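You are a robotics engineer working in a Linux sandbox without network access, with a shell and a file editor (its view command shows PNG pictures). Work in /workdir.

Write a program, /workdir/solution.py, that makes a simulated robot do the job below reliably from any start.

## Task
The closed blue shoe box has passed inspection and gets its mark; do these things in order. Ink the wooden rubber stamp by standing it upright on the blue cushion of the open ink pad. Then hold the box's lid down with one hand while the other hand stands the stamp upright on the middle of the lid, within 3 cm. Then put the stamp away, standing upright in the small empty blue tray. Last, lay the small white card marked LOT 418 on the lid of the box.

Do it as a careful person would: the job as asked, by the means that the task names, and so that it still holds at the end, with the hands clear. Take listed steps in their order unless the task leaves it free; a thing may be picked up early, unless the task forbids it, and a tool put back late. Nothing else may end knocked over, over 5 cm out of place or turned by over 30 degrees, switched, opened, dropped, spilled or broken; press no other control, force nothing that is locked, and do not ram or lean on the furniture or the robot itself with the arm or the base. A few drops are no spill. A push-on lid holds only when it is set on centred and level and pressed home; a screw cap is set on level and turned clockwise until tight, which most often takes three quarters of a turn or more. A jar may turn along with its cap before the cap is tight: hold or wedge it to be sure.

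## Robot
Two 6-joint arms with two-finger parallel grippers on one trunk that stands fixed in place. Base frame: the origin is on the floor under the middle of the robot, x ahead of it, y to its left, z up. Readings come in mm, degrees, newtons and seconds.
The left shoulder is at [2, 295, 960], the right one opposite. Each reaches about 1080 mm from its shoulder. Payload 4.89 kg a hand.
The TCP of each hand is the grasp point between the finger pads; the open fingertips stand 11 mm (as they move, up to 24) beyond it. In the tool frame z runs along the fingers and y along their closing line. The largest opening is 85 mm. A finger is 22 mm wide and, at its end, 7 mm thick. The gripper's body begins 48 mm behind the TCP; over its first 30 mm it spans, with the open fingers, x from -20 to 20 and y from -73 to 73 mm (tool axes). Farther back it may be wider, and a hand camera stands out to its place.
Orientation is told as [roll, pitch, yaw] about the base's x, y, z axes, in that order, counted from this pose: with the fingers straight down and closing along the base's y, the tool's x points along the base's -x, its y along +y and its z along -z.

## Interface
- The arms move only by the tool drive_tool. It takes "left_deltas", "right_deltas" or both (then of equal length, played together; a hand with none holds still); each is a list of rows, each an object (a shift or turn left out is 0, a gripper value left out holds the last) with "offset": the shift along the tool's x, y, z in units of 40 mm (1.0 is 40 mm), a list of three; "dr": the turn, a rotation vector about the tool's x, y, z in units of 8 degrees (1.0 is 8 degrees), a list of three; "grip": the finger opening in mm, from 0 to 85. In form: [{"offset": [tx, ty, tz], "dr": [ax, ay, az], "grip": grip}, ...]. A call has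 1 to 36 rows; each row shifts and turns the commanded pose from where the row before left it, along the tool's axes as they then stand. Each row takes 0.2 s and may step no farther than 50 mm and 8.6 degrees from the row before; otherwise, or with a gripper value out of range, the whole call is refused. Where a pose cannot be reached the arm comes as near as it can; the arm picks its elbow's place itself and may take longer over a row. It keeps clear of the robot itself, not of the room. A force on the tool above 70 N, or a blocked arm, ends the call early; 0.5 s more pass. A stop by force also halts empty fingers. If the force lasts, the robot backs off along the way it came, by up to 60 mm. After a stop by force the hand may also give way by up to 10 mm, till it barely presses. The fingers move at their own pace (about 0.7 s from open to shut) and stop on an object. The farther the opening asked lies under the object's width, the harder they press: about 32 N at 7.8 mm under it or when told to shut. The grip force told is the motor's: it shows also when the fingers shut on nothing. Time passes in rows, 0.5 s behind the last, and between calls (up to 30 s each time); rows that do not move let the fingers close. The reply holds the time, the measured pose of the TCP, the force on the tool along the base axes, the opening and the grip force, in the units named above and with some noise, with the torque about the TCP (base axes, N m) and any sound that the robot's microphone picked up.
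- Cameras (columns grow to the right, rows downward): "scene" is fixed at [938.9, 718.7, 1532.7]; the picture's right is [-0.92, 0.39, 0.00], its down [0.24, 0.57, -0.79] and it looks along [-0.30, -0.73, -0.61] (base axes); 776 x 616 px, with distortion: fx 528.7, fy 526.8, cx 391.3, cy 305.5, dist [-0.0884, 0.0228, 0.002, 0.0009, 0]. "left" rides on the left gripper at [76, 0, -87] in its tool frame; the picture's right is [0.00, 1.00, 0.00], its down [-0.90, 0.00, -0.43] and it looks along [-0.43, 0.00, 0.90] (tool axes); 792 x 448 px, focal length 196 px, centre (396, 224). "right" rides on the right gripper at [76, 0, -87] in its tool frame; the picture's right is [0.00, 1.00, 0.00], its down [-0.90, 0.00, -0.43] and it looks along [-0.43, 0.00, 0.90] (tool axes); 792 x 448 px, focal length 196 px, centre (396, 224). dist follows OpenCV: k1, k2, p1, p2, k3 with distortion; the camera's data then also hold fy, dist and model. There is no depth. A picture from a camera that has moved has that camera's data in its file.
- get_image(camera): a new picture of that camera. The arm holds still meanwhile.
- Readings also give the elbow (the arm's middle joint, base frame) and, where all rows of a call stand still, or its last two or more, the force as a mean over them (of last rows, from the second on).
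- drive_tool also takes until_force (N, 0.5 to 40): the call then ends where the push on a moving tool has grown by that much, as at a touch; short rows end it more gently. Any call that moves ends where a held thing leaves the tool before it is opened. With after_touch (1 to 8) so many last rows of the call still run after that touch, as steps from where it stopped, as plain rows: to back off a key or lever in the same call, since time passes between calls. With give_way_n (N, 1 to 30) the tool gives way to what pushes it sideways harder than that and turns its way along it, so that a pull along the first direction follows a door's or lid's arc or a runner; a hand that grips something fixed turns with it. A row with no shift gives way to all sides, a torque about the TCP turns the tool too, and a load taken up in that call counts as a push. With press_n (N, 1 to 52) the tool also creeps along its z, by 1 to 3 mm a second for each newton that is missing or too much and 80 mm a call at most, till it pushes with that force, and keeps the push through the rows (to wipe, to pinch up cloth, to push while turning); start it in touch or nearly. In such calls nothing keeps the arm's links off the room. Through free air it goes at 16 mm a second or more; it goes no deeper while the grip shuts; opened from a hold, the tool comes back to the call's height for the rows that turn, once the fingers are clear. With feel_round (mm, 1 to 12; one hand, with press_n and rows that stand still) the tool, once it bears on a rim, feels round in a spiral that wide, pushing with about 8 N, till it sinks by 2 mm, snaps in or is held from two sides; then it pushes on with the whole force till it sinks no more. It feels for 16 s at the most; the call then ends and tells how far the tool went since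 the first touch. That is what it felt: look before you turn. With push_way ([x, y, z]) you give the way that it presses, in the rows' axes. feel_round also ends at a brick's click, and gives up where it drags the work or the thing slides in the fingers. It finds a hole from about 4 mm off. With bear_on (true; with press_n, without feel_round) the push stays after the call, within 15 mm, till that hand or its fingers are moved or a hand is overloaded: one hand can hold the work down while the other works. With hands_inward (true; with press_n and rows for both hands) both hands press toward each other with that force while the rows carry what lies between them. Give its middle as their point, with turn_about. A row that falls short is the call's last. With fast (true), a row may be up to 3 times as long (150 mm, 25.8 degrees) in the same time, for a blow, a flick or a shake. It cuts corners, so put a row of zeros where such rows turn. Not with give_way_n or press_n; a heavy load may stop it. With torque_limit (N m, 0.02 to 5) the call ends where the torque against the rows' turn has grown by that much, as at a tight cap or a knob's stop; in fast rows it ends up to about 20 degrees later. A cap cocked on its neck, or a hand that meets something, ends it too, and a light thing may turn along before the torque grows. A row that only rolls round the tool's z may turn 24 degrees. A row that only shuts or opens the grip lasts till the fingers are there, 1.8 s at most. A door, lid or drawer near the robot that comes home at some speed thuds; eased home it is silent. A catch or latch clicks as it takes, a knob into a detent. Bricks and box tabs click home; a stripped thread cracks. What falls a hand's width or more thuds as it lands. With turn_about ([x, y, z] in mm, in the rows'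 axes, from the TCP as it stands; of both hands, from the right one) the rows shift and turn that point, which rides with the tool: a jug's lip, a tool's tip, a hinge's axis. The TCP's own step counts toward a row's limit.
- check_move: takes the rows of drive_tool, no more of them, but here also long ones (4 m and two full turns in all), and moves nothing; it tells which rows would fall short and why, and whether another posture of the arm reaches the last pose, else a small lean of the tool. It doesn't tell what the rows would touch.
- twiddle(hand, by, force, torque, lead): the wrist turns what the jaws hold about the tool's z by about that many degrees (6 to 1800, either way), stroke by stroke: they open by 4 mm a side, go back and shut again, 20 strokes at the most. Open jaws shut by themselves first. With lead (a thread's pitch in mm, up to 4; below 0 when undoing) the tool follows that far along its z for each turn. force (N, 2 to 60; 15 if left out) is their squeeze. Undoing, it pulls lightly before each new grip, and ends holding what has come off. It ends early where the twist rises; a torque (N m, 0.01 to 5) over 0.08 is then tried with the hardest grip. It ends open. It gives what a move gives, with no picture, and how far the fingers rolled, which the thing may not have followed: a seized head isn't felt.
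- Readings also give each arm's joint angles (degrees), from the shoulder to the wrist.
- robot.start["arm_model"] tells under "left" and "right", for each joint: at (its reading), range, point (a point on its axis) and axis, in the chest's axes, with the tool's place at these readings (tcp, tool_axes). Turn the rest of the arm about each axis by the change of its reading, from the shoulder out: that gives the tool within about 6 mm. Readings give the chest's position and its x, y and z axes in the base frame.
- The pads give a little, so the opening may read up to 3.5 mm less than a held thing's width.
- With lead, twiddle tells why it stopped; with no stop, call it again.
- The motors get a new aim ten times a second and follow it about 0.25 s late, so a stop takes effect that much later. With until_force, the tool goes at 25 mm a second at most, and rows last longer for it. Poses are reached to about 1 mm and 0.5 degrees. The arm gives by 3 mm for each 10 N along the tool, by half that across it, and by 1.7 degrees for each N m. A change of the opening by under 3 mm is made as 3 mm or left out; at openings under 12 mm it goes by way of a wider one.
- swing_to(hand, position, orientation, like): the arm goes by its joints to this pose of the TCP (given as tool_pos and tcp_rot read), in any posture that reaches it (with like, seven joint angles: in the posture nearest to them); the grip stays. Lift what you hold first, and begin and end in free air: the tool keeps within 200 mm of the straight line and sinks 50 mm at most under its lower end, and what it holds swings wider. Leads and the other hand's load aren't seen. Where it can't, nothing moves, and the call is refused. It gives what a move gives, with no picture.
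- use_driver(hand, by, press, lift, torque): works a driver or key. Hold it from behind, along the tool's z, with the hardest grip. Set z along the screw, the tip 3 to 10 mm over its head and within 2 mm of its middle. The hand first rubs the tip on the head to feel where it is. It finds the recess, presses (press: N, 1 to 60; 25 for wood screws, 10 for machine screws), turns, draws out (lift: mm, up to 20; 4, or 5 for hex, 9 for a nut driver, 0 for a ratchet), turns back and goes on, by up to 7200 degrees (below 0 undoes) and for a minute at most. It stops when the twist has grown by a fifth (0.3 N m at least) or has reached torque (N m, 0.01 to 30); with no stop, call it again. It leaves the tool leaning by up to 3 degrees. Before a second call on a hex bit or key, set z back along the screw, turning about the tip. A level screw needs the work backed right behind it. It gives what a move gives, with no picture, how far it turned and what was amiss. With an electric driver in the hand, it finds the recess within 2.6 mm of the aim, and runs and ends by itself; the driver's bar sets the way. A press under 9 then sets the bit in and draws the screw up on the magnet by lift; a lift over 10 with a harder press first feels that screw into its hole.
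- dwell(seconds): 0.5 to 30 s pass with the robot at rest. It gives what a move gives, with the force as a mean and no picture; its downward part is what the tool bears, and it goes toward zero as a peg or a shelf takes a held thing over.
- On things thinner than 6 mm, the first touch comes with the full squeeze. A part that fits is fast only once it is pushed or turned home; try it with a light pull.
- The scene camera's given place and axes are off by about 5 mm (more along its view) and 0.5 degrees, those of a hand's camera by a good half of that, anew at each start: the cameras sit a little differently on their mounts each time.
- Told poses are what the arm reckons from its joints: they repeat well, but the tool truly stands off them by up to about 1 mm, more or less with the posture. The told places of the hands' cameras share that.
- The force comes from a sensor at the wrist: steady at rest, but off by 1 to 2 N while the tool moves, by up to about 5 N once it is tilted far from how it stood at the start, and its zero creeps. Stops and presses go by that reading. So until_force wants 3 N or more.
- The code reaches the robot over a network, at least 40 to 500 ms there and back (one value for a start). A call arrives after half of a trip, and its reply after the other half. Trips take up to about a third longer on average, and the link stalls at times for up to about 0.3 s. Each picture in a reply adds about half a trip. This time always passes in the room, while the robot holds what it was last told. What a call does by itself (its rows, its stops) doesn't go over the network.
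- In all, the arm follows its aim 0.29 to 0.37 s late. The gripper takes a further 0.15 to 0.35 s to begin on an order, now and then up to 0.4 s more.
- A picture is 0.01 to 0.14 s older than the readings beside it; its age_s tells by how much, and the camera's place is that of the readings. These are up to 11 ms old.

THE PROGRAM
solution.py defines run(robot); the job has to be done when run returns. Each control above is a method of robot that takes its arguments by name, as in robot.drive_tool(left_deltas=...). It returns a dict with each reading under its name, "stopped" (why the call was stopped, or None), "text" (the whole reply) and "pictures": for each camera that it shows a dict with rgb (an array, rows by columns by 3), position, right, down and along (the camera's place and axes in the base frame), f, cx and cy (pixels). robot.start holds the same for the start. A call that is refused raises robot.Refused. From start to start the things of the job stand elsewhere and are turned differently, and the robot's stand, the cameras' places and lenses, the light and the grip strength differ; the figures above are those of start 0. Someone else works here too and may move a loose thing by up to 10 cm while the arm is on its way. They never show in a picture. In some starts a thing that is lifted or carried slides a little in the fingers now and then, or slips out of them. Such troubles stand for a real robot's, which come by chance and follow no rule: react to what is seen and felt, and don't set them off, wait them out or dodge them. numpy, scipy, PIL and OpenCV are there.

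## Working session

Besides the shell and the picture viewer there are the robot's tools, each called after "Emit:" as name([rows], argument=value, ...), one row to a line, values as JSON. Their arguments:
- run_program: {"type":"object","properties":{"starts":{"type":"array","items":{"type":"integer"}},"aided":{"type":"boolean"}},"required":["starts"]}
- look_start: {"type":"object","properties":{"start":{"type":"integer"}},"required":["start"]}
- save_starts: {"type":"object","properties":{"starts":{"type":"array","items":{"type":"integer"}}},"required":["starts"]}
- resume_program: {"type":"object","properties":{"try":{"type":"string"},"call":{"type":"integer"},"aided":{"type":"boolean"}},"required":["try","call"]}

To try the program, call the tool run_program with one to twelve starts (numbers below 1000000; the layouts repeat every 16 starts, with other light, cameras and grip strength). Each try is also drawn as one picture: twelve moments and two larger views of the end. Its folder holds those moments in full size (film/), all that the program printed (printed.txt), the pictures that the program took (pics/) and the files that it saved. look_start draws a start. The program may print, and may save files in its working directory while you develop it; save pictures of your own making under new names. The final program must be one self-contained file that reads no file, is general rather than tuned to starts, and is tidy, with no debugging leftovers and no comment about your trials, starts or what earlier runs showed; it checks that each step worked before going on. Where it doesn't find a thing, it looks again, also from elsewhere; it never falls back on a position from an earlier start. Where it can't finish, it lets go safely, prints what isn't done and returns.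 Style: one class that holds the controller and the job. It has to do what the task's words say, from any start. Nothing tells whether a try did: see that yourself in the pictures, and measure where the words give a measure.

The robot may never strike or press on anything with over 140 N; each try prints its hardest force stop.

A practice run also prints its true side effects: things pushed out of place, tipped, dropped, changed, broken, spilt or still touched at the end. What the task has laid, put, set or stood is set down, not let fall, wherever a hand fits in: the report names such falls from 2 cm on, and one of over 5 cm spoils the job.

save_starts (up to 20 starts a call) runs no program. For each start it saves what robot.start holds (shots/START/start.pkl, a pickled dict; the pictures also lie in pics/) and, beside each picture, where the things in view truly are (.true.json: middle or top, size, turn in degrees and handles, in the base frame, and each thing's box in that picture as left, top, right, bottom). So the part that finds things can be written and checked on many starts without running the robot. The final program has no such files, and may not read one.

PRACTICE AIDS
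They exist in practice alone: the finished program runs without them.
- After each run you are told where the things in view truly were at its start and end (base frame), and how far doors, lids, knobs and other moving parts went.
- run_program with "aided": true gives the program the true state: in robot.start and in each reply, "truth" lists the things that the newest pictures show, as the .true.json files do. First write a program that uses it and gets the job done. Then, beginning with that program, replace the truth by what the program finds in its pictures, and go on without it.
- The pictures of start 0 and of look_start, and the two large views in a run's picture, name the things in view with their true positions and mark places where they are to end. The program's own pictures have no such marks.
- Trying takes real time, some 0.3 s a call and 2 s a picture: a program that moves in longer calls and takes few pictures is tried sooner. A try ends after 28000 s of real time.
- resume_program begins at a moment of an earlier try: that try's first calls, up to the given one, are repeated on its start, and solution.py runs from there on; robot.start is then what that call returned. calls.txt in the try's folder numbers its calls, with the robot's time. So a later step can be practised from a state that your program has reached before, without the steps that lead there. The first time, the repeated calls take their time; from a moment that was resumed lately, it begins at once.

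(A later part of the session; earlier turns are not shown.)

```bash
cd /workdir/dev; sed -n 330,760p main.py
```

```text
    def best_placing(self, hand, in_hand, joints_before, places, limit=np.inf):
        """The cheapest free tool pose that stands the held stamp on one of the places, and its cost."""
        tools = places.poses @ np.linalg.inv(in_hand)
        joints = self.solve(hand, places.lift @ tools, 1)
        roll = np.abs(joints[:, 5] - joints_before[5])
        costs = (places.costs + self.strain(joints) + self.strain(self.solve(hand, tools, 1)) + self.doubt(tools, 80.0)
                 + 0.1 * roll + MARGINAL * (roll > 185) + places.shared * (1.0 + SIDE[hand] * tools[:, 1, 2]))
        best = None
        for index in self.thinned(self.cheapest(np.where(tools[:, 2, 2] < -0.15, costs, np.inf))):
            tool, cost = tools[index], costs[index]
            if cost >= limit:
                break
            gap = self.gap(hand, [tool, places.lift @ tool, tool @ frame(-70 * UP)], KNOB_OPENING,
                           ("stamp", "other arm"))
            cost += np.inf if gap < 2 else MARGINAL if gap < places.spare else 2.0 * max(0.0, 25.0 - gap)
            if cost < limit:
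                best, limit = (cost, tool), cost
        return best

    def pick_stamp(self, hand, grip):
        """Close in on the knob by sight, grip it and lift the stamp."""
        self.travel(hand, grip @ frame(-70 * UP), self.knob_opening())
        self.confirm_stamp(hand, 25.0)
        grip = self.knob_grip(frame(axes=grip[:3, :3]))
        if self.grip_gap(hand, grip) < -3:
            raise RuntimeError("no room for the fingers at the knob")
        self.glide(hand, grip @ frame(-40 * UP))
        try:
            if upright(self.things["stamp"]):
                self.glide(hand, grip, step=12)
            elif self.feel(hand, grip) and apart(self.pose(hand), grip)[0] > 10:
                raise RuntimeError("the fingers met something on their way to the knob")
            self.confirm_stamp(hand, 7.0)
            self.set_fingers(hand, 0)
            stamp = self.things.pop("stamp")
            if abs(self.opening(hand) - 2 * KNOB_RADIUS) > 6:
                raise RuntimeError("the fingers did not close on the knob")
        except RuntimeError:
            self.let_go(hand, NARROW_OPENING)
            raise
        centring = local(self.pose(hand), apply(stamp, KNOB))[1]
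        self.load[hand] = "stamp", frame((0, -centring, 0)) @ np.linalg.inv(self.pose(hand)) @ stamp
        self.glide(hand, self.raised(hand, self.pose(hand), self.lift_off(grip)), step=10)

    def carry_stamp(self, hand, target):
        """Stand the held stamp on the target, press it, let it go and see that it stands."""
        for _ in range(4):
            tool = self.lower_stamp(hand, target)
            if tool is not None:
                break
        else:
            raise RuntimeError(f"the {target} does not stay where it was seen")
        if target in ("pad", "box"):
            self.press(hand, 6.0, [self.pose(hand)] * 5)
        self.things["stamp"] = tool @ self.load[hand][1]
        self.let_go(hand, KNOB_OPENING)
        self.see_stamp(hand)
        self.survey("box", "tray", "pad", "stamp")
        if self.station_of_stamp() != target and target != "counter":
            raise RuntimeError(f"the stamp is not standing on the {target}")
        if target == "box" and not self.lid_is_held():
            raise RuntimeError("the lid was not held down")

    def lower_stamp(self, hand, target):
        """Bring the held stamp down on the target; the tool's pose, or None if the target has moved."""
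        self.release_lid()
        self.survey("box", "tray", "pad")
        station, places = self.things.get(target), self.stamp_places(target)
        placing = self.best_placing(hand, self.load[hand][1], self.joints(hand), places)
        if placing is None:
            raise RuntimeError(f"the {target} is out of reach in this grip")
        tool, hover = placing[1], places.lift @ placing[1]
        self.make_way(OTHER[hand], self.sweep(hand, [tool, hover], KNOB_OPENING))
        aside = moved(hover, 30.0 * UP - 70.0 * level(tool[:3, 0]))
        peek = target == "pad" and self.gap(hand, [aside], self.opening(hand)) > MARGIN
        self.travel(hand, aside if peek else hover)
        if not self.unmoved(hand, target, station, 15.0):
            return None
        if target == "box" and not (self.hold_lid(hand, [tool]) and self.unmoved(hand, target, station, 20.0)):
            return None
        if target != "counter":
            tool = moved(tool, self.things[target][:3, 3] - station[:3, 3])
            station, hover = self.things[target], places.lift @ tool
        self.travel(hand, hover)
        self.failures.append(tool)
        self.touch_down(hand, tool, 16.0, 36.0)
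        self.failures.clear()
        if self.unmoved(hand, target, station, 8.0):
            return tool
        self.glide(hand, hover, step=10)
        return None

    def let_go(self, hand, opening):
        """Open the fingers and back out along them."""
        self.load[hand] = None
        self.set_fingers(hand, max(opening, self.opening(hand)))
        self.glide(hand, self.pose(hand) @ frame(-70 * UP), step=15)

    def nudge_stamp(self):
        """Push a stamp that no grip reaches toward the open, with the shut fingertips."""
        hand, tool, shift = self.plan_nudge()
        self.park(OTHER[hand])
        self.travel(hand, moved(tool, 70 * UP), 0.0)
        if not self.unmoved(hand, "stamp", self.things["stamp"], 10.0):
            raise RuntimeError("the stamp is not where it was seen")
        self.feel(hand, tool)
        self.feel(hand, moved(self.pose(hand), shift))
        self.glide(hand, moved(self.pose(hand), -8.0 * level(shift)))
        self.glide(hand, self.raised(hand, self.pose(hand), 70.0), step=12)

    def plan_nudge(self):
        """Hand, tool pose low beside the stamp, and the shift that pushes it."""
        body = self.placed(self.things["stamp"], STAMP_BALLS)
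        costs, pushes = self.stamp_pushes(body)
        for index in self.thinned(self.cheapest(costs)):
            spot, shift = pushes[index]
            for hand in self.free_hands(spot):
                tools, strains = self.fingertip_poses(hand, [spot], range(0, 60, 10))
                for tool in tools[self.cheapest(strains)]:
                    path = [moved(tool, step) for step in (70 * UP, 35 * UP, *np.linspace(0 * UP, shift, 6))]
                    if self.ball_gap(self.hand_balls(tool, 0.0), body) > 2 and (
                            self.gap(hand, path, 0.0, ("stamp", "hollow", "other arm")) > 2):
                        return hand, tool, shift
        self.look_closer()
        raise RuntimeError("the stamp is out of reach")

    def stamp_pushes(self, body):
        """Costs, and starts and shifts, of pushes that move only the stamp.

        The cheap ones bring its knob nearer or give it room.
        """
        ground, passable = self.ground(body[-2, :3]), ("counter", "stamp", "hollow")
        spots = [spot for spot in lattice(72.0, 8.0).reshape(-1, 3) + (*body[-2, :2], ground + 7.0)
                 if 9 < self.ball_gap(np.array([[*spot, 0.0]]), body) < 30]
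        costs, pushes = [], []
        for heading in range(0, 360, 20):
            way = turned("z", heading)[:3, 0]
            after, ahead = self.placed(frame(25.0 * way), body), body[-2, :3] + 55.0 * way
            if self.ground(ahead) != ground or local(self.counter, ahead)[0] < 40 or (
                    self.room_gap(after, passable) < min(0.0, self.room_gap(body, passable)) - 1.0):
                continue
            cost = np.linalg.norm(after[-1, :2] - WORK_CENTRE) - 2.0 * min(40.0, self.room_gap(after[-1:], passable))
            for spot in spots:
                track = np.linspace((*spot, 6.0), (*spot + 42.0 * way, 6.0), 12)
                if self.ball_gap(track[:8], body) < -5 and self.room_gap(track, passable) > 2:
                    costs.append(cost + np.linalg.norm(track[7, :2] - body[-1, :2]))
                    pushes.append((spot, 42.0 * way))
        return np.array(costs), pushes

    def station_of_stamp(self):
        """The station on which the stamp stands properly, if any."""
        stamp = self.things["stamp"]
        if not upright(stamp):
            return None
        foot = apply(stamp, outline(BLOCK, 0, 1))
        for name, size, slack in (("pad", CUSHION, 1.5), ("tray", TRAY, 0.0)):
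            if self.is_over(name, size, foot, slack):
                return name
        return "box" if np.hypot(*local(self.things["box"], stamp[:3, 3])[:2]) < 24 else None

    # ------------------------------------------------------------------ holding the lid

    def plan_hold(self, worker, work):
        """A pose for the other hand's shut fingers on the lid, well clear of an arm at its work poses."""
        hand = OTHER[worker]
        keep_off = np.vstack([self.sweep(worker, [pose, moved(pose, 25 * UP), pose @ frame(-70 * UP)], KNOB_OPENING)
                              for pose in work])
        spots = apply(self.things["box"], outline(np.subtract(BOX, 56), BOX[2], 4))
        tools, costs = self.fingertip_poses(hand, spots, range(0, 70, 10))
        best, limit, ample = None, MARGINAL, 100.0
        for index in self.cheapest(costs):
            tool, cost = tools[index], costs[index]
            if cost >= limit:
                break
            room = self.ball_gap(self.sweep(hand, [tool, moved(tool, 50 * UP)], 0.0), keep_off)
            cost += max(0.0, ample - room)
            if room > ARM_GAP + MARGIN and cost < limit and self.gap(
                    hand, [moved(tool, 15 * UP), moved(tool, 50 * UP)], 0.0, ("other arm",)) > 8:
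                best, limit = tool, cost
        return best

    def hold_lid(self, worker, work):
        """Press on the lid with the other hand; False if the box has moved."""
        hand, tool = OTHER[worker], self.plan_hold(worker, work)
        if tool is None:
            raise RuntimeError("no place for the hand on the lid")
        self.travel(hand, moved(tool, 50 * UP), 0.0)
        if not self.unmoved(hand, "box", self.things["box"], 18.0):
            self.park(hand)
            return False
        self.touch_down(hand, tool, 8.0, 8.0)
        self.free_force = self.force(hand)
        self.holder = hand
        self.press(hand, 8.0, [self.pose(hand)] * 6, bear_on=True)
        if not self.lid_is_held():
            raise RuntimeError("the hand does not bear on the lid")
        return True

    def lid_is_held(self):
        if self.holder is None:
            return False
        self.note(self.robot.dwell(seconds=0.6))
        return self.force(self.holder)[2] - self.free_force[2] > 3.0

    def release_lid(self):
        hand, self.holder = self.holder, None
        if hand:
            self.glide(hand, moved(self.pose(hand), 50 * UP), step=15)
            self.park(hand)

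    def fingertip_poses(self, hand, spots, leans):
        """Tool poses with the shut fingertips on any of the spots, and their costs."""
        attitudes = [aimed(*angles) for angles in product(range(-180, 180, 15), leans, (0, 180))
                     if angles[1] or angles[2]]
        tools = np.array([moved(tool, spot - apply(tool, (-11 * np.sign(round(tool[2, 0], 3)), 0, TIP)))
                          for spot in spots for tool in attitudes])
        joints = self.solve(hand, frame(50 * UP) @ tools, 1)
        return tools, (self.strain(joints) + self.strain(self.solve(hand, tools, 1))
                       + 60.0 * np.hypot(tools[:, 0, 2], tools[:, 1, 2])
                       + 0.05 * np.abs(joints - self.joints(hand)).sum(axis=1))

    # ------------------------------------------------------------------ the card

    def lay_card(self):
        """Slide the card over the counter's edge, take it by its faces and lay it on the lid."""
        self.free_up()
        for _ in range(6):
            self.survey("box", "tray", "pad")
            self.find_card()
            if self.card_is_on_lid():
                return
            pinch = self.plan_pinch(self.things["card"])
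            if pinch is not None:
                self.pinch_card("right", pinch)
                self.put_card_down("right", "box")
            elif self.things["card"][2, 3] > COUNTER + 5:
                self.centre_card()
            else:
                self.slide_card()
        raise RuntimeError("the card is not on the lid yet")

    def card_is_on_lid(self):
        corners = apply(self.things["card"], outline(CARD, 0, 1))
        return corners[:, 2].min() > COUNTER + BOX[2] - 5 and self.is_over("box", BOX, corners)

    def overhang(self, card):
        """How far the card sticks out over the counter's edge, in line with its middle."""
        outward = np.abs(self.counter[:3, 0] @ card[:3, :2]) + 1e-6
        return np.min(np.divide(CARD[:2], 2) / outward) - local(self.counter, card[:3, 3])[0]

    def plan_pinch(self, card, like=None):
        """A free pose of the level right hand with its pads above and below the overhang."""
        if card[2, 3] > COUNTER + 5 or self.overhang(card) < 18:
            return None
        along = local(self.counter, card[:3, 3])[1]
        tools = np.array([self.counter @ frame((-3 - 11 * abs(np.sin(np.radians(heading))), along, 1.5))
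                          @ aimed(heading, 90, roll) @ frame(-TIP * UP)
                          for heading, roll in product(range(-10, 35, 5), (90, -90))])
        costs = (self.strain(self.solve("right", tools, -1)) + 60.0 * np.abs(tools[:, :3, 2] @ self.counter[:3, 1])
                 + 10.0 * (tools[:, 1, 0] < 0))
        if like is not None:
            costs += [10.0 * apart(like, tool)[1] for tool in tools]
        for index in self.cheapest(costs):
            tool = tools[index]
            way = [tool @ frame(-70 * UP), tool, moved(tool, 30 * UP), moved(tool, 90 * UP)]
            if self.gap("right", way, 30.0, ("counter", "other arm"), -1) > 10:
                return tool
        return None

    def plan_slide(self):
        """Hand, tool pose on the card, and the card's next stop in the counter's frame.

        A card on the counter goes toward the edge, one on the rim of the lid to its middle.
        """
        card = self.things["card"]
        now = local(self.counter, card[:3, 3]) * (1, 1, 0)
        edge_depth = np.clip(self.overhang(card) + now[0] - 34.0, 13.0, 24.0)
        spot = card[:3, 3] + 7.0 * self.counter[:3, 0] + CARD[2] * UP
        poses = {}
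        for hand in HANDS:
            tools, costs = self.fingertip_poses(hand, [spot], range(0, 45, 10))
            sights = tools[:, :3, :3] @ (TIP * UP - CAMERA)
            slants = np.degrees(np.arccos(-sights[:, 2] / np.linalg.norm(sights, axis=1)))
            poses[hand] = tools[self.cheapest(costs + 4.0 * np.maximum(0.0, np.abs(slants - 43.0) - 10.0))[:80]]
        ends = [np.array([edge_depth, now[1] + side, 0.0]) for side in sorted(range(-300, 301, 20), key=abs)]
        ends = [end for end in ends if self.plan_pinch(moved(card, self.counter[:3, :3] @ (end - now))) is not None]
        if card[2, 3] > COUNTER + 5:
            ends = [local(self.counter, self.things["box"][:3, 3])]
        ways = [[end] for end in ends] + [[np.array([now[0], end[1], 0.0]), end] for end in ends]
        rim = self.placed(moved(card, 5.0 * UP), np.column_stack([outline(CARD, 0.0), np.zeros(24)]))
        for (spare, room), way in product(((8.0, 10.0), (-3.0, 10.0), (-np.inf, 2.0)), ways):
            stops = [self.counter[:3, :3] @ (stop - now) for stop in (now, *way)]
            shifts = np.vstack([np.linspace(a, b, 7)[1:] for a, b in zip(stops, stops[1:])])
            swept = np.vstack([self.placed(frame(shift), rim) for shift in shifts])
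            if self.room_gap(swept, ("counter",)) < min(spare, self.room_gap(rim, ("counter",)) - 1.0):
                continue
            for rank, hand in product(range(80), HANDS):
                for tool in poses[hand][rank:rank + 1]:
                    path = [moved(tool, shift) for shift in (0 * UP, 50 * UP, *shifts[1::2], stops[-1] + 50 * UP)]
                    if self.gap(hand, path, 0.0, ("counter", "other arm")) > room:
                        return hand, tool, way[0]
        del self.things["card"]
        raise RuntimeError("no free way for the card to the counter's edge")

    def slide_card(self):
        """Draw the card along with the shut fingertips, stage by stage and by sight."""
        hand, tool, goal = self.plan_slide()
        way = [tool, moved(tool, apply(self.counter, goal) - self.things["card"][:3, 3]), moved(tool, 50 * UP)]
        keep_off = self.sweep(hand, way + [moved(way[1], 50 * UP)], 0.0)
        self.make_way(OTHER[hand], keep_off)
        self.travel(hand, way[-1], 0.0)
        grasp = tool[:3, 3] - self.things["card"][:3, 3]
        self.touch_down(hand, tool, 6.0, 6.0)
        for _ in range(5):
            if not (self.watch_card(hand, keep_off) or self.see_card(hand)):
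                break
            start, card = self.pose(hand), self.things["card"]
            shift = (apply(self.counter, goal) - card[:3, 3]) * (1, 1, 0)
            distance = np.linalg.norm(shift)
            if distance < 4.0 or np.linalg.norm(start[:3, 3] - card[:3, 3] - grasp) > 20.0:
                break
            shift *= 1.0 if distance < 36.0 else 1.0 - 18.0 / distance
            end = moved(start, shift + FINGER_LAG * level(shift))
            self.press(hand, 5.0, [start] * 3 + self.straight(start, end, 9.0) + [end])
            self.things["card"] = moved(card, shift)
        self.glide(hand, moved(self.pose(hand), 50 * UP), step=15)

    def centre_card(self):
        """Draw a card that juts over the lid's rim to the middle, with the box held against following."""
        hand, tool, goal = self.plan_slide()
        shift = (apply(self.counter, goal) - self.things["card"][:3, 3]) * (1, 1, 0)
        self.park(OTHER[hand])
        self.travel(hand, moved(tool, 50 * UP), 0.0)
        if self.hold_lid(hand, [tool, moved(tool, shift)]):
            self.touch_down(hand, tool, 6.0, 6.0)
            start = self.pose(hand)
            self.press(hand, 4.0, [start] * 3 + self.straight(start, moved(start, shift), 9.0))
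            self.glide(hand, moved(self.pose(hand), 50 * UP), step=15)
            self.release_lid()

    def pinch_card(self, hand, tool):
        """Take the overhanging card by its faces while the other hand watches, and lift it."""
        watcher, inward = OTHER[hand], self.counter[:3, 0]
        lifts = [8.0 * UP, 14.0 * inward + 24.0 * UP, 35.0 * inward + 85.0 * UP]
        way = [tool @ frame(-70 * UP), tool, moved(tool, lifts[-1]), moved(tool, 200 * UP)]
        keep_off = self.sweep(hand, way, 30.0, -1)
        self.park(watcher)
        self.travel(hand, way[0], 30.0, flip=-1)
        if not self.watch_card(hand, keep_off):
            raise RuntimeError("the card is not seen at the edge")
        card, tool = self.things["card"], self.plan_pinch(self.things["card"], tool)
        if tool is None or apart(tool, way[1])[0] > 25 or apart(tool, way[1])[1] > 12:
            raise RuntimeError("the card has moved")
        self.glide(hand, tool @ frame(-70 * UP))
        self.glide(hand, tool @ frame(-45 * UP))
        self.feel(hand, tool @ frame(8 * UP))
        tool = moved(self.pose(hand) @ frame(-3 * UP), (tool[2, 3] - self.pose(hand)[2, 3]) * UP)
        self.glide(hand, tool)
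        if not self.watch_card(hand, keep_off) or apart(card, self.things["card"])[0] > 8:
            self.glide(hand, tool @ frame(-70 * UP))
            raise RuntimeError("the card is not between the fingers")
        self.set_fingers(hand, 0)
        self.load[hand] = "card", np.linalg.inv(self.pose(hand)) @ self.things.pop("card")
        self.card_sides = [frame(), turned("x", 180)]
        for lift in lifts:
            self.glide(hand, moved(tool, lift), step=12)
        if not self.sees_held_card(hand, watcher):
            for lift in (*lifts[1::-1], 0 * UP):
                self.glide(hand, moved(tool, lift), step=12)
            self.load[hand] = None
            self.set_fingers(hand, 30.0)
            self.glide(hand, tool @ frame(-70 * UP))
            raise RuntimeError("the card did not come along")

    def sees_held_card(self, hand, watcher):
        """Look for the card in the fingers, and note how it sits there."""
        expected = self.pose(hand) @ self.load[hand][1]
        for _ in chain([watcher], self.viewpoints([watcher], expected[:3, 3], (20, 55))):
            view = self.snap(watcher)
            _, card = self.match_card(view, expected, 24.0, 0.7)
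            if card is not None and abs(local(card, view.place)[2]) > 100:
                self.load[hand] = "card", np.linalg.inv(self.pose(hand)) @ card
                return True
        return False

    def put_card_down(self, hand, target):
        """Rest the card's far edge on the target, then lower its near edge and slip out."""
        in_hand = self.load[hand][1]
        if self.pose(OTHER[hand])[0, 3] > 450:
            self.park(OTHER[hand])
        for _ in range(3):
            self.survey("box")
            station = self.things.get(target)
            tool, slipped = self.plan_laying(hand, in_hand, target)
            self.travel(hand, moved(tool, 18 * UP), flip=-1)
            if self.unmoved(hand, target, station, 15.0):
                break
        else:
            raise RuntimeError(f"the {target} does not stay where it was seen")
        self.feel(hand, tool)
        card = self.pose(hand) @ in_hand
        self.load[hand] = None
        self.set_fingers(hand, 12.0)
        path = self.straight(self.pose(hand), slipped, 5.0, 2.0)
        self.follow(hand, path, np.linspace(15.0, 36.0, len(path)))
        back = -level(slipped[:3, 2])
        self.glide(hand, moved(slipped, 45.0 * back), step=8)
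        self.glide(hand, moved(slipped, 75.0 * back + 60.0 * UP), step=15)
        self.things["card"] = turned("z", yaw_of(card), (*card[:2, 3], COUNTER + STANDING_HEIGHT[target]))

    def plan_laying(self, hand, in_hand, target):
        """Tool poses with the card face up and its far edge on the target, and with the lower fingertip on it."""
        ground = COUNTER + STANDING_HEIGHT[target]
        spots = self.free_spots(80.0) if target == "counter" else [(self.things[target], 0.0)]
        roll = 90.0 * np.sign((aimed(0, 90, 90) @ in_hand)[2, 2])
        plans = []
        for (spot, cost), heading, dip in product(spots, range(-20, 65, 10), (26, 29, 32, 36)):
            attitude = aimed(heading, 90 - dip, roll)
            corners = apply(attitude @ in_hand, outline(CARD, 0, 1))
            tool = moved(attitude, np.append(spot[:2, 3] - corners[:, :2].mean(axis=0),
                                             ground + 2.0 - corners[:, 2].min()))
            steep = aimed(heading, 45, roll)
            tip = apply(tool, TIP * UP) - 16.0 * aimed(heading, 90, roll)[:3, 2]
            tip[2] = ground + 4.0
            slipped = moved(steep, tip - apply(steep, (0, -25.0 * np.sign(steep[2, 1]), TIP - 2)))
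            strain = self.strain(self.solve(hand, np.array([tool, slipped]), -1)).sum()
            plans.append((cost + strain + 3.0 * dip + 0.2 * abs(heading), tool, slipped))
        for index in self.cheapest(np.array([plan[0] for plan in plans])):
            _, tool, slipped = plans[index]
            if min(self.gap(hand, [tool], 12.0, ("other arm", "load"), -1),
```

```bash
cd /workdir/dev; sed -n 760,1200p main.py
```

```text
            if min(self.gap(hand, [tool], 12.0, ("other arm", "load"), -1),
                   self.gap(hand, [moved(slipped, 2 * UP)], 36.0, ("other arm", "load"), -1)) > 3:
                return tool, slipped
        raise RuntimeError(f"no way to lay the card on the {target}")

    # ------------------------------------------------------------------ finding things

    def survey(self, *names):
        """Make sure that these things are known, looking from further places until they are."""
        def missing():
            return [name for name in names if name not in self.things]

        for camera in (*HANDS, "scene"):
            if self.counter is None:
                self.counter = self.find_edge(self.snap(camera))
        if self.counter is None:
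            raise RuntimeError("the counter's edge is not seen")
        if not missing():
            return
        rounds = chain([[hand] for hand in HANDS if self.things], (
            self.viewpoints(self.free_hands(place), place, slant, 430.0, 1)
            for place, slant in self.search_places(missing())))
        for hands in rounds:
            for hand in hands:
                self.look(hand)
            if "stamp" in names and "stamp" in self.things and not upright(self.things["stamp"]):
                self.look_closer()
            if not missing():
                return
        raise RuntimeError("not found: " + ", ".join(missing()))

    def look_closer(self):
        """Find the stamp afresh, from above and close by."""
        place = apply(self.things["stamp"], KNOB / 2.0)
        hand = next(self.viewpoints(self.free_hands(place), place, (0, 35), 250.0), None)
        del self.things["stamp"]
        if hand:
            self.look(hand)

    def search_places(self, names):
        """Places to look at: the middle of the counter, hints of the scene camera, then all along."""
        yield apply(self.counter, (200, 100, 0)), (0, 25)
        scene = self.snap("scene")
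        for name in names:
            hint = None if name in self.things else self.search(scene, name)
            if hint is not None:
                yield hint[:3, 3], (0, 25)
        for slant, depth, along in product(((0, 25), (25, 45)), (150, 350), (-250, 300, 0, -500)):
            yield apply(self.counter, (depth, along, 0)), slant

    def free_hands(self, place):
        """The hands that may be moved for a look, the nearer one first."""
        hands = HANDS if place[1] > -100 else HANDS[::-1]
        return [hand for hand in hands if hand != self.holder and not self.load[hand]]

    def viewpoints(self, hands, place, slant, distance=330.0, count=4, keep_off=None):
        """Bring a hand camera to different places with a free view of a place; yields the hand."""
        attitudes = np.array([aimed(*angles) for angles
                              in product(range(-180, 180, 15), range(0, 70, 10), (0, 180))])
        rays = attitudes[:, :3, :3] @ FREE_RAY
        slants = np.degrees(np.arccos(-rays[:, 2]))
        tools = attitudes.copy()
        tools[:, :3, 3] = place - distance * rays - attitudes[:, :3, :3] @ CAMERA
        for hand in hands:
            joints = self.solve(hand, tools, 1)
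            costs = (self.strain(joints) + 0.1 * np.abs(joints - self.joints(hand)).sum(axis=1)
                     + 40.0 * np.abs(tools[:, :3, 1] @ self.counter[:3, 0])
                     + 0.5 * np.abs(slants - np.mean(slant)) + 20.0 * (tools[:, 2, 0] < 0) * (hand == "left"))
            costs[(slants < slant[0]) | (slants > slant[1])] = np.inf
            used = []
            for index in self.cheapest(costs):
                tool, ray = tools[index], rays[index]
                if len(used) == count:
                    break
                if any(ray @ earlier > np.cos(np.radians(22)) for earlier in used):
                    continue
                sight = np.column_stack([place - np.linspace(70, distance, 8)[:, None] * ray, np.full(8, 15.0)])
                if self.gap(hand, [tool], 85.0) < 25 or min(
                        self.room_gap(sight, ("counter",)),
                        self.ball_gap(sight, self.current_balls(OTHER[hand]))) < 0:
                    continue
                if keep_off is not None and self.ball_gap(
                        self.balls(hand, tool, joints[index], 85.0), keep_off) < ARM_GAP + 25:
                    continue
                used.append(ray)
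                if self.flip(hand) < 0:
                    self.park(hand)
                path = self.route(hand, tool, 1)
                if path is not None:
                    self.follow(hand, path)
                    yield hand

    def look(self, hand):
        """Take a picture and bring all that it shows up to date; returns the names of those."""
        view = self.snap(hand)
        held = [load[0] for load in self.load.values() if load]
        return [name for name in LOOKS if name not in held and self.track(view, name)]

    def track(self, view, name):
        """Find a thing where it was, else near by, else anywhere; forget it if its place is empty."""
        known = self.things.get(name)
        if known is None:
            pose = self.search(view, name)
        elif name == "detector" or np.linalg.norm(known[:3, 3] - view.place) > 650:
            return False
        else:
            fit = self.fit(view, name, known, pull=1.0)
            pose = fit.pose if fit.seen > 0.25 and fit.match > GOOD_MATCH else self.search(view, name, known)
            if pose is None and fit.seen > 0.5 and fit.match > FAIR_MATCH:
                pose = fit.pose
            elif pose is None and fit.seen > 0.5 and fit.match < 0.5:
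                del self.things[name]
                pose = self.search(view, name)
        if pose is not None:
            self.update(view, name, pose)
        return pose is not None

    def update(self, view, name, pose):
        """Take in a sighting. Of a station that stands still, close and steep views count most."""
        sights = view.place - apply(pose, LOOKS[name][1][0])
        weight = total = max(sights[:, 2].min(), 20.0) / np.sum(sights ** 2, axis=1).max()
        if name != "stamp" and name in self.things and self.displacement(name, pose) < 30:
            total += 0.8 * self.evidence[name]
            pose = between(self.things[name], pose, weight / total)
        self.things[name], self.evidence[name] = pose, total
        if name == "pad":
            sides = [pose @ frame((0, side * PAD_LID[1], 0)) for side in (-1, 1)]
            shades = [self.sample(view, view.light, apply(side, outline((60, 30), 8.0))).mean() for side in sides]
            self.pad_lid = self.pad_lid + np.nan_to_num(shades[0] - shades[1]) * pose[:3, 1]

    def unmoved(self, hand, name, pose, slack):
        """Look whether a station is still where it was."""
        if name == "counter":
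            return True
        self.look(hand)
        return name in self.things and self.displacement(name, pose) < slack

    def confirm_stamp(self, hand, slack):
        """Give the attempt up unless the stamp is seen where it was."""
        pose = self.things["stamp"]
        if not self.see_stamp(hand) or self.displacement("stamp", pose) > slack:
            raise RuntimeError("the stamp is not where it was seen")

    def see_stamp(self, hand):
        """Look at the stamp where it has to be in sight, and forget its place if it is not."""
        if "stamp" not in self.look(hand):
            self.things.pop("stamp", None)
        return "stamp" in self.things

    def displacement(self, name, pose):
        """How far a thing now is from an earlier pose, counting a turn by its outline."""
        points = np.vstack(LOOKS[name][1])
        return np.linalg.norm(apply(pose, points) - apply(self.things[name], points), axis=1).mean()

    def search(self, view, name, near=None):
        """Fit a thing to each patch of its colour in a picture; the best good pose, or None."""
        colour, parts = LOOKS[name]
        middle = np.vstack(parts).mean(axis=0)
        patches = (view.colours[colour] > 0.5) & ~self.claimed(view, name)
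        count, _, stats, centres = cv2.connectedComponentsWithStats(
            cv2.morphologyEx(patches.astype(np.uint8), cv2.MORPH_OPEN, np.ones((3, 3))))
        rests = (*STAMP_RESTS, STAMP_LEANING) if name == "stamp" else [frame()]
        heights = sorted(STANDING_HEIGHT.values()) if name == "stamp" else [0.0]
        fits = []
        for index, rest, height in product(range(1, count), rests, heights):
            centre = apply(rest, middle)
            place = self.on_plane(view, centres[index], COUNTER + height + centre[2])
            depth, along, _ = local(self.counter, place)
            if not (-30 < depth < 560 and abs(along) < 900):
                continue
            if near is not None and np.linalg.norm(place[:2] - near[:2, 3]) > 150:
                continue
            if name == "stamp" and not self.could_rest(rest, place, height):
                continue
            guesses = [turned("z", yaw, place) @ moved(rest, -centre)
                       for yaw in range(0, 180 if rest[2, 2] > 0.9 else 360, 30)]
            area = sum(cv2.contourArea(cv2.convexHull(np.float32(self.project(view, apply(guesses[0], part)))))
                       for part in parts)
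            if 0.25 < stats[index, cv2.CC_STAT_AREA] / max(area, 1.0) < 4.0:
                rough = [self.fit(view, name, guess, effort=25) for guess in guesses]
                fits += [self.fit(view, name, fit.pose) for fit in sorted(rough, key=lambda f: -f.match)[:2]]
        fits = [fit for fit in fits if fit.match > (GOOD_MATCH if upright(fit.pose) else FAIR_MATCH)
                and fit.seen > (0.85 if name == "stamp" else 0.55)]
        return max(fits, key=lambda fit: fit.match + 0.04 * upright(fit.pose)).pose if fits else None

    def could_rest(self, rest, place, height):
        """Whether the stamp can be at a place in this attitude, on a ground of this height."""
        if rest is STAMP_LEANING and not self.is_over("tray", TRAY, place, 40.0):
            return False
        depth, along, _ = local(self.counter, place)
        cluttered = height == 0 and depth > WORK_DEPTH and along < 50
        return not cluttered and self.ground(place) == COUNTER + height

    def claimed(self, view, name):
        """The pixels that belong to the larger blue things."""
        mask = np.zeros(view.depth.shape, np.uint8)
        for other in {"tray": ("box",), "pad": ("box", "tray")}.get(name, ()):
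            if other in self.things:
                self.draw(mask, view, other, self.things[other])
        return cv2.dilate(mask, np.ones((7, 7))) > 0

    def fit(self, view, name, guess, pull=0.0, effort=160, ways=np.eye(3)[:2]):
        """Shift a thing along two ways, and turn it level, until its silhouette covers its colour best.

        pull holds it to the guess in directions that the picture leaves open. The result tells
        the pose, how well the silhouette matches and what share of it is in sight.
        """
        colour, parts = LOOKS[name]
        points = np.vstack(parts)
        middle, radius = apply(guess, points.mean(axis=0)), np.ptp(points, axis=0).max() / 2.0
        pixels = self.project(view, apply(guess, points))
        size = np.array(view.depth.shape[::-1])
        within = np.all((pixels >= 0) & (pixels < size), axis=1)
        if within.mean() < 0.2:
            return SimpleNamespace(pose=guess, match=0.0, seen=0.0)
        span = np.ptp(np.clip(pixels, 0, size), axis=0).max()
        low = np.maximum(pixels.min(axis=0) - 0.4 * span, 0)
        high = np.minimum(pixels.max(axis=0) + 0.4 * span, size)
        zoom = 180.0 / (high - low).max()
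        crop = np.array([[zoom, 0, -zoom * low[0]], [0, zoom, -zoom * low[1]], [0, 0, 1]])
        extent = tuple(int(value) + 1 for value in zoom * (high - low))
        window = SimpleNamespace(place=view.place, matrix=crop @ view.matrix)

        def cut(image):
            return cv2.warpAffine(image.astype(np.float32), crop[:2], extent, borderMode=cv2.BORDER_REPLICATE)

        distance = np.linalg.norm(apply(guess, points) - view.place, axis=1).max()
        coloured = cut(view.colours[colour])
        visible = 1.0 - cut((view.arms < distance) | (view.stamp & (name != "stamp")))
        if name in ("stamp", "pad"):
            visible = np.maximum(visible, coloured)
        if name != "box":
            visible *= 1.0 - cut((view.box < distance - 2.0 * radius) | self.claimed(view, name))
        found, missed = coloured * visible, (1.0 - coloured) * visible
        faults = {PLAIN: missed}
        if name == "stamp":
            faults.update({INKY: 0.5 * missed * (1.0 - cut(view.colours["blue"])), OPEN: 0.05 * missed})

        def pose_at(values):
            turn = cv2.Rodrigues(values[2] / radius * UP)[0]
            return frame(middle - turn @ middle + values[:2] @ ways, turn) @ guess

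        def cover(pose):
            """The silhouette, and how much of it has the right colour and how much a wrong one."""
            zones = self.draw(np.zeros(extent[::-1], np.uint8), window, name, pose)
            inside = np.minimum(zones, 1)
            return inside, cv2.sumElems(found * inside)[0], sum(
                cv2.sumElems(fault * (zones == zone))[0] for zone, fault in faults.items())

        area = max(1.0, cover(guess)[0].sum())

        def cost(values):
            _, hits, misses = cover(pose_at(values))
            return (misses - hits) / area + 0.03 * pull * np.linalg.norm(values) / radius

        pose = pose_at(minimize(cost, np.zeros(3), method="Nelder-Mead", options={
            "initial_simplex": np.vstack([np.zeros(3), 0.2 * radius * np.eye(3)]),
            "maxfev": effort, "xatol": 0.2, "fatol": 1e-3}).x)
        inside, hits, misses = cover(pose)
        strays = (found * (cv2.dilate(inside, np.ones((15, 15))) - inside)).sum()
        return SimpleNamespace(pose=pose, match=hits / (hits + misses + strays + 1.0),
                               seen=within.mean() * (visible * inside).sum() / max(1, inside.sum()))

    @staticmethod
    def draw(mask, view, name, pose):
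        """Paint the zones of a thing's silhouette, the nearer ones last."""
        layers = [(part, PLAIN) for part in LOOKS[name][1]]
        if name == "stamp":
            camera = local(pose, view.place)
            foot = [(STAMP_FOOT, INKY), (STAMP_LABEL * (1.0, np.sign(camera[1]), 1.0), OPEN)]
            layers = foot + layers if camera[2] > BLOCK[2] else layers + foot
        for part, zone in layers:
            rays = apply(pose, part) @ view.matrix[:, :3].T + view.matrix[:, 3]
            rays = rays[rays[:, 2] > 15.0]
            if len(rays) > 2:
                cv2.fillConvexPoly(mask, cv2.convexHull(np.int32(16 * rays[:, :2] / rays[:, 2:])), zone, shift=4)
        return mask

    def find_edge(self, view, near=None):
        """The counter's front edge: the long step from the dark floor or front to the light top.

        With near, a place along the known edge, only the stretch round it is measured anew.
        """
        if near is None:
            base, half, gap = frame((650, 0, COUNTER)), 450, 5.0
            depths, yaws = np.arange(-200, 200.0), np.arange(-10, 10.1, 0.5)
        else:
            base, half, gap = moved(self.counter, near * self.counter[:3, 1]), 200, 3.0
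            depths, yaws = np.arange(-14, 14, 0.5), [0]
        grid = np.array(list(product(depths, np.linspace(-half, half, 61), [0.0]))).reshape(len(depths), -1, 3)
        best = 0.2, None
        for yaw in yaws:
            line = base @ turned("z", yaw)
            inner, outer = (self.sample(view, view.light, apply(moved(line, sign * gap * line[:3, 0]), grid))
                            for sign in (1, -1))
            steps = np.clip(inner - outer, 0, 1.5)
            scores = np.nansum(steps, axis=1) / np.maximum(np.isfinite(steps).sum(axis=1), 20)
            if scores.max() > best[0]:
                close = np.abs(depths - depths[scores.argmax()]) < 2 * gap
                peak = np.maximum(scores - 0.75 * scores.max(), 0) * close
                best = scores.max(), line @ frame((peak @ depths / peak.sum(), -(near or 0.0), 0))
        return best[1]

    def find_card(self):
        """Find the card, looking from a slant that keeps the counter's glare off it."""
        known = "card" in self.things
        if any(self.see_card(hand) for hand in HANDS) and known:
            return
        if "card" not in self.things:
            hint = self.search_card(self.snap("scene"))
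            if hint is not None:
                self.things["card"] = hint
        places = [apply(self.counter, (depth, along, 0)) for depth, along in product((80, 280), (50, 300, -200))]
        for place in [self.things["card"][:3, 3]] if "card" in self.things else places:
            if any(self.see_card(hand) for hand in self.viewpoints(self.free_hands(place), place, CARD_SLANT)):
                return
        self.things.pop("card", None)
        raise RuntimeError("the card is not seen")

    def spot_card(self):
        """Learn where the card lies, if that can be done, so that the stamp is not stood on it."""
        if "card" not in self.things:
            self.persist("looking for the card", self.find_card, tries=1)

    def watch_card(self, hand, keep_off):
        """See the card at a hand's fingers with the other hand's camera, from wherever that takes."""
        watcher, place = [OTHER[hand]], self.things["card"][:3, 3]
        places = (self.viewpoints(watcher, place, CARD_SLANT, distance, 2, keep_off) for distance in (330.0, 410.0))
        return any(self.see_card(camera) for camera in chain(watcher, *places))

    def see_card(self, hand):
        """Bring the card and the counter's edge beside it up to date; True if seen from close by."""
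        view = self.snap(hand)
        card = self.search_card(view)
        if card is None:
            return False
        self.things["card"] = card
        if np.linalg.norm(card[:3, 3] - view.place) > 480:
            return False
        depth, along, height = local(self.counter, card[:3, 3])
        edge = self.find_edge(view, along)
        if edge is not None:
            self.counter = edge
        return edge is not None or depth > 70 or height > 5

    def search_card(self, view):
        """The best match for the card on the counter or the lid; near its last place, even half hidden."""
        searches = [(self.counter @ frame((230, 50, 0)) @ side, 480.0, 0.95) for side in self.card_sides]
        if "box" in self.things:
            searches += [(self.things["box"] @ frame(BOX[2] * UP) @ side, 170.0, 0.95) for side in self.card_sides]
        if "card" in self.things:
            searches += [(self.things["card"], 110.0, 0.75), (self.things["card"], 24.0, 0.5)]
        for _, card in sorted((self.match_card(view, *search) for search in searches), key=lambda match: -match[0]):
            if card is not None and local(self.counter, card[:3, 3])[0] > -10 and (
                    abs(self.ground(card[:3, 3]) - card[2, 3]) < 2):
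                return card
        return None

    def match_card(self, view, plane, reach, share):
        """Score and pose of the place within reach on a plane that looks most like the card.

        share is how much of the card has to be in sight for a full score; what is overexposed to a
        flat white counts as out of sight. Seen from behind, the card is blank.
        """
        step = 2.0
        grid, patch = lattice(reach + 80.0, step), lattice(76.0, step)
        flat = self.sample(view, view.white, apply(plane, grid))
        known, detail = np.isfinite(flat).astype(np.float32), self.detail(flat)
        paper, burnt = (np.nan_to_num(self.sample(view, view.colours[colour], apply(plane, grid))).astype(np.float32)
                        for colour in ("paper", "burnt"))
        legible = known * (1.0 - cv2.erode(burnt, np.ones((5, 5))))
        fine = lattice(76.0, 0.5)
        face = np.full(fine.shape[:2], -0.25)
        blank = local(plane, view.place)[2] < 0
        for middle, size, shade in CARD_PRINT[:1] if blank else CARD_PRINT:
            face[np.all(np.abs(fine[..., :2] - middle) <= np.divide(size, 2), axis=-1)] = shade
        pattern = self.detail(cv2.GaussianBlur(face, (0, 0), 3.0)[::4, ::4])
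        used = np.all(np.abs(patch[..., :2]) < np.divide(CARD[:2], 2) + 8.0, axis=-1)
        inner = np.all(np.abs(patch[..., :2]) < np.divide(CARD[:2], 2) - 3.0, axis=-1)
        zones = np.where(inner, 1 + np.digitize(patch[..., 1], (10.0, 21.0)), 0)[used]
        half = len(patch) // 2
        likely = cv2.blur(paper, (25, 25))[half:-half, half:-half] >= share - 0.5
        guesses = []
        for yaw in range(0, 360, 6):
            spin = cv2.getRotationMatrix2D((half, half), -yaw, 1.0)
            scores = likely * cv2.matchTemplate(detail, cv2.warpAffine(pattern * used, spin, used.shape), cv2.TM_CCORR)
            row, column = np.unravel_index(scores.argmax(), scores.shape)
            guesses.append((scores[row, column], np.array([*grid[row + half, column + half, :2], yaw])))

        def pick(layer, values, points):
            places = apply(turned("z", values[2], (*values[:2], 0)), points)
            return map_coordinates(layer, places.T[1::-1] / step + len(grid) // 2, order=1)

        def likeness(values):
            """The mean of the correlations of the outline, the frame and the two lines of words."""
            seen, weight = (pick(layer, values, patch[used]) for layer in (detail, legible))
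            common, power, energy, whole = (np.bincount(zones, terms) for terms in (
                seen * pattern[used], seen ** 2, weight * pattern[used] ** 2, pattern[used] ** 2))
            scores = common / np.sqrt(energy * np.maximum(power, 0.2 * energy) + 1e-6)
            return scores @ (energy / whole) / max(np.sum(energy / whole), 4.0 * share) - BLANK_HANDICAP * blank

        best = CARD_MATCH, None
        for _, guess in sorted(guesses, key=lambda guess: -guess[0])[:6]:
            values = minimize(lambda values: -likeness(values), guess, method="Nelder-Mead", options={
                "initial_simplex": guess + np.vstack([np.zeros(3), 2.0 * np.eye(3)]), "xatol": 0.1, "fatol": 1e-3}).x
            white, shown = (np.bincount(zones, pick(layer, values, patch[used]))[1:] for layer in (paper, known))
            if likeness(values) > best[0] and np.all(white > 0.7 * shown - 40.0) and shown.sum() > 0.2 * inner.sum():
                best = likeness(values), plane @ turned("z", values[2], (*values[:2], 0))
        return best

    @staticmethod
    def detail(image):
        """The edges and thin lines of a picture, all about equally strong; 0 where it is NaN."""
        known, image = np.isfinite(image).astype(np.float32), np.nan_to_num(image).astype(np.float32)
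        sharp, soft = (cv2.GaussianBlur(image, (0, 0), sigma) / (cv2.GaussianBlur(known, (0, 0), sigma) + 1e-6)
                       for sigma in (0.7, 2.0))
        return known * np.tanh((sharp - soft) / 0.03)

    # ------------------------------------------------------------------ pictures

    def snap(self, camera):
        """A new picture, with maps of the colours and of what is known to stand in the way."""
        picture = self.note(self.robot.get_image(camera=camera))["pictures"][camera]
        lens = np.array([[picture["f"], 0, picture["cx"] - 0.5],
                         [0, picture.get("fy", picture["f"]), picture["cy"] - 0.5], [0, 0, 1.0]])
        rgb = np.asarray(picture["rgb"])
        if "dist" in picture:
            rgb = cv2.undistort(rgb, lens, np.asarray(picture["dist"], float))
        rgb = cv2.GaussianBlur(rgb.astype(np.float32), (0, 0), 0.6)
        least, top = rgb.min(axis=2), rgb.max(axis=2)
        grey = (least > 0.7 * top) & (top > 70) & (top < 240)
        usual = 100.0
        if grey.sum() > 2000:
            rgb *= np.median(rgb[grey].mean(axis=1, keepdims=True) / rgb[grey], axis=0)
            usual = np.median(top[grey])
        red, green, blue = np.moveaxis(rgb, 2, 0)

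        def above(value, threshold, softness):
            return np.clip(0.5 + (value - threshold) / (2.0 * softness), 0.0, 1.0)

        greenness = (green - np.maximum(red, blue)) / (green + 8.0)
```

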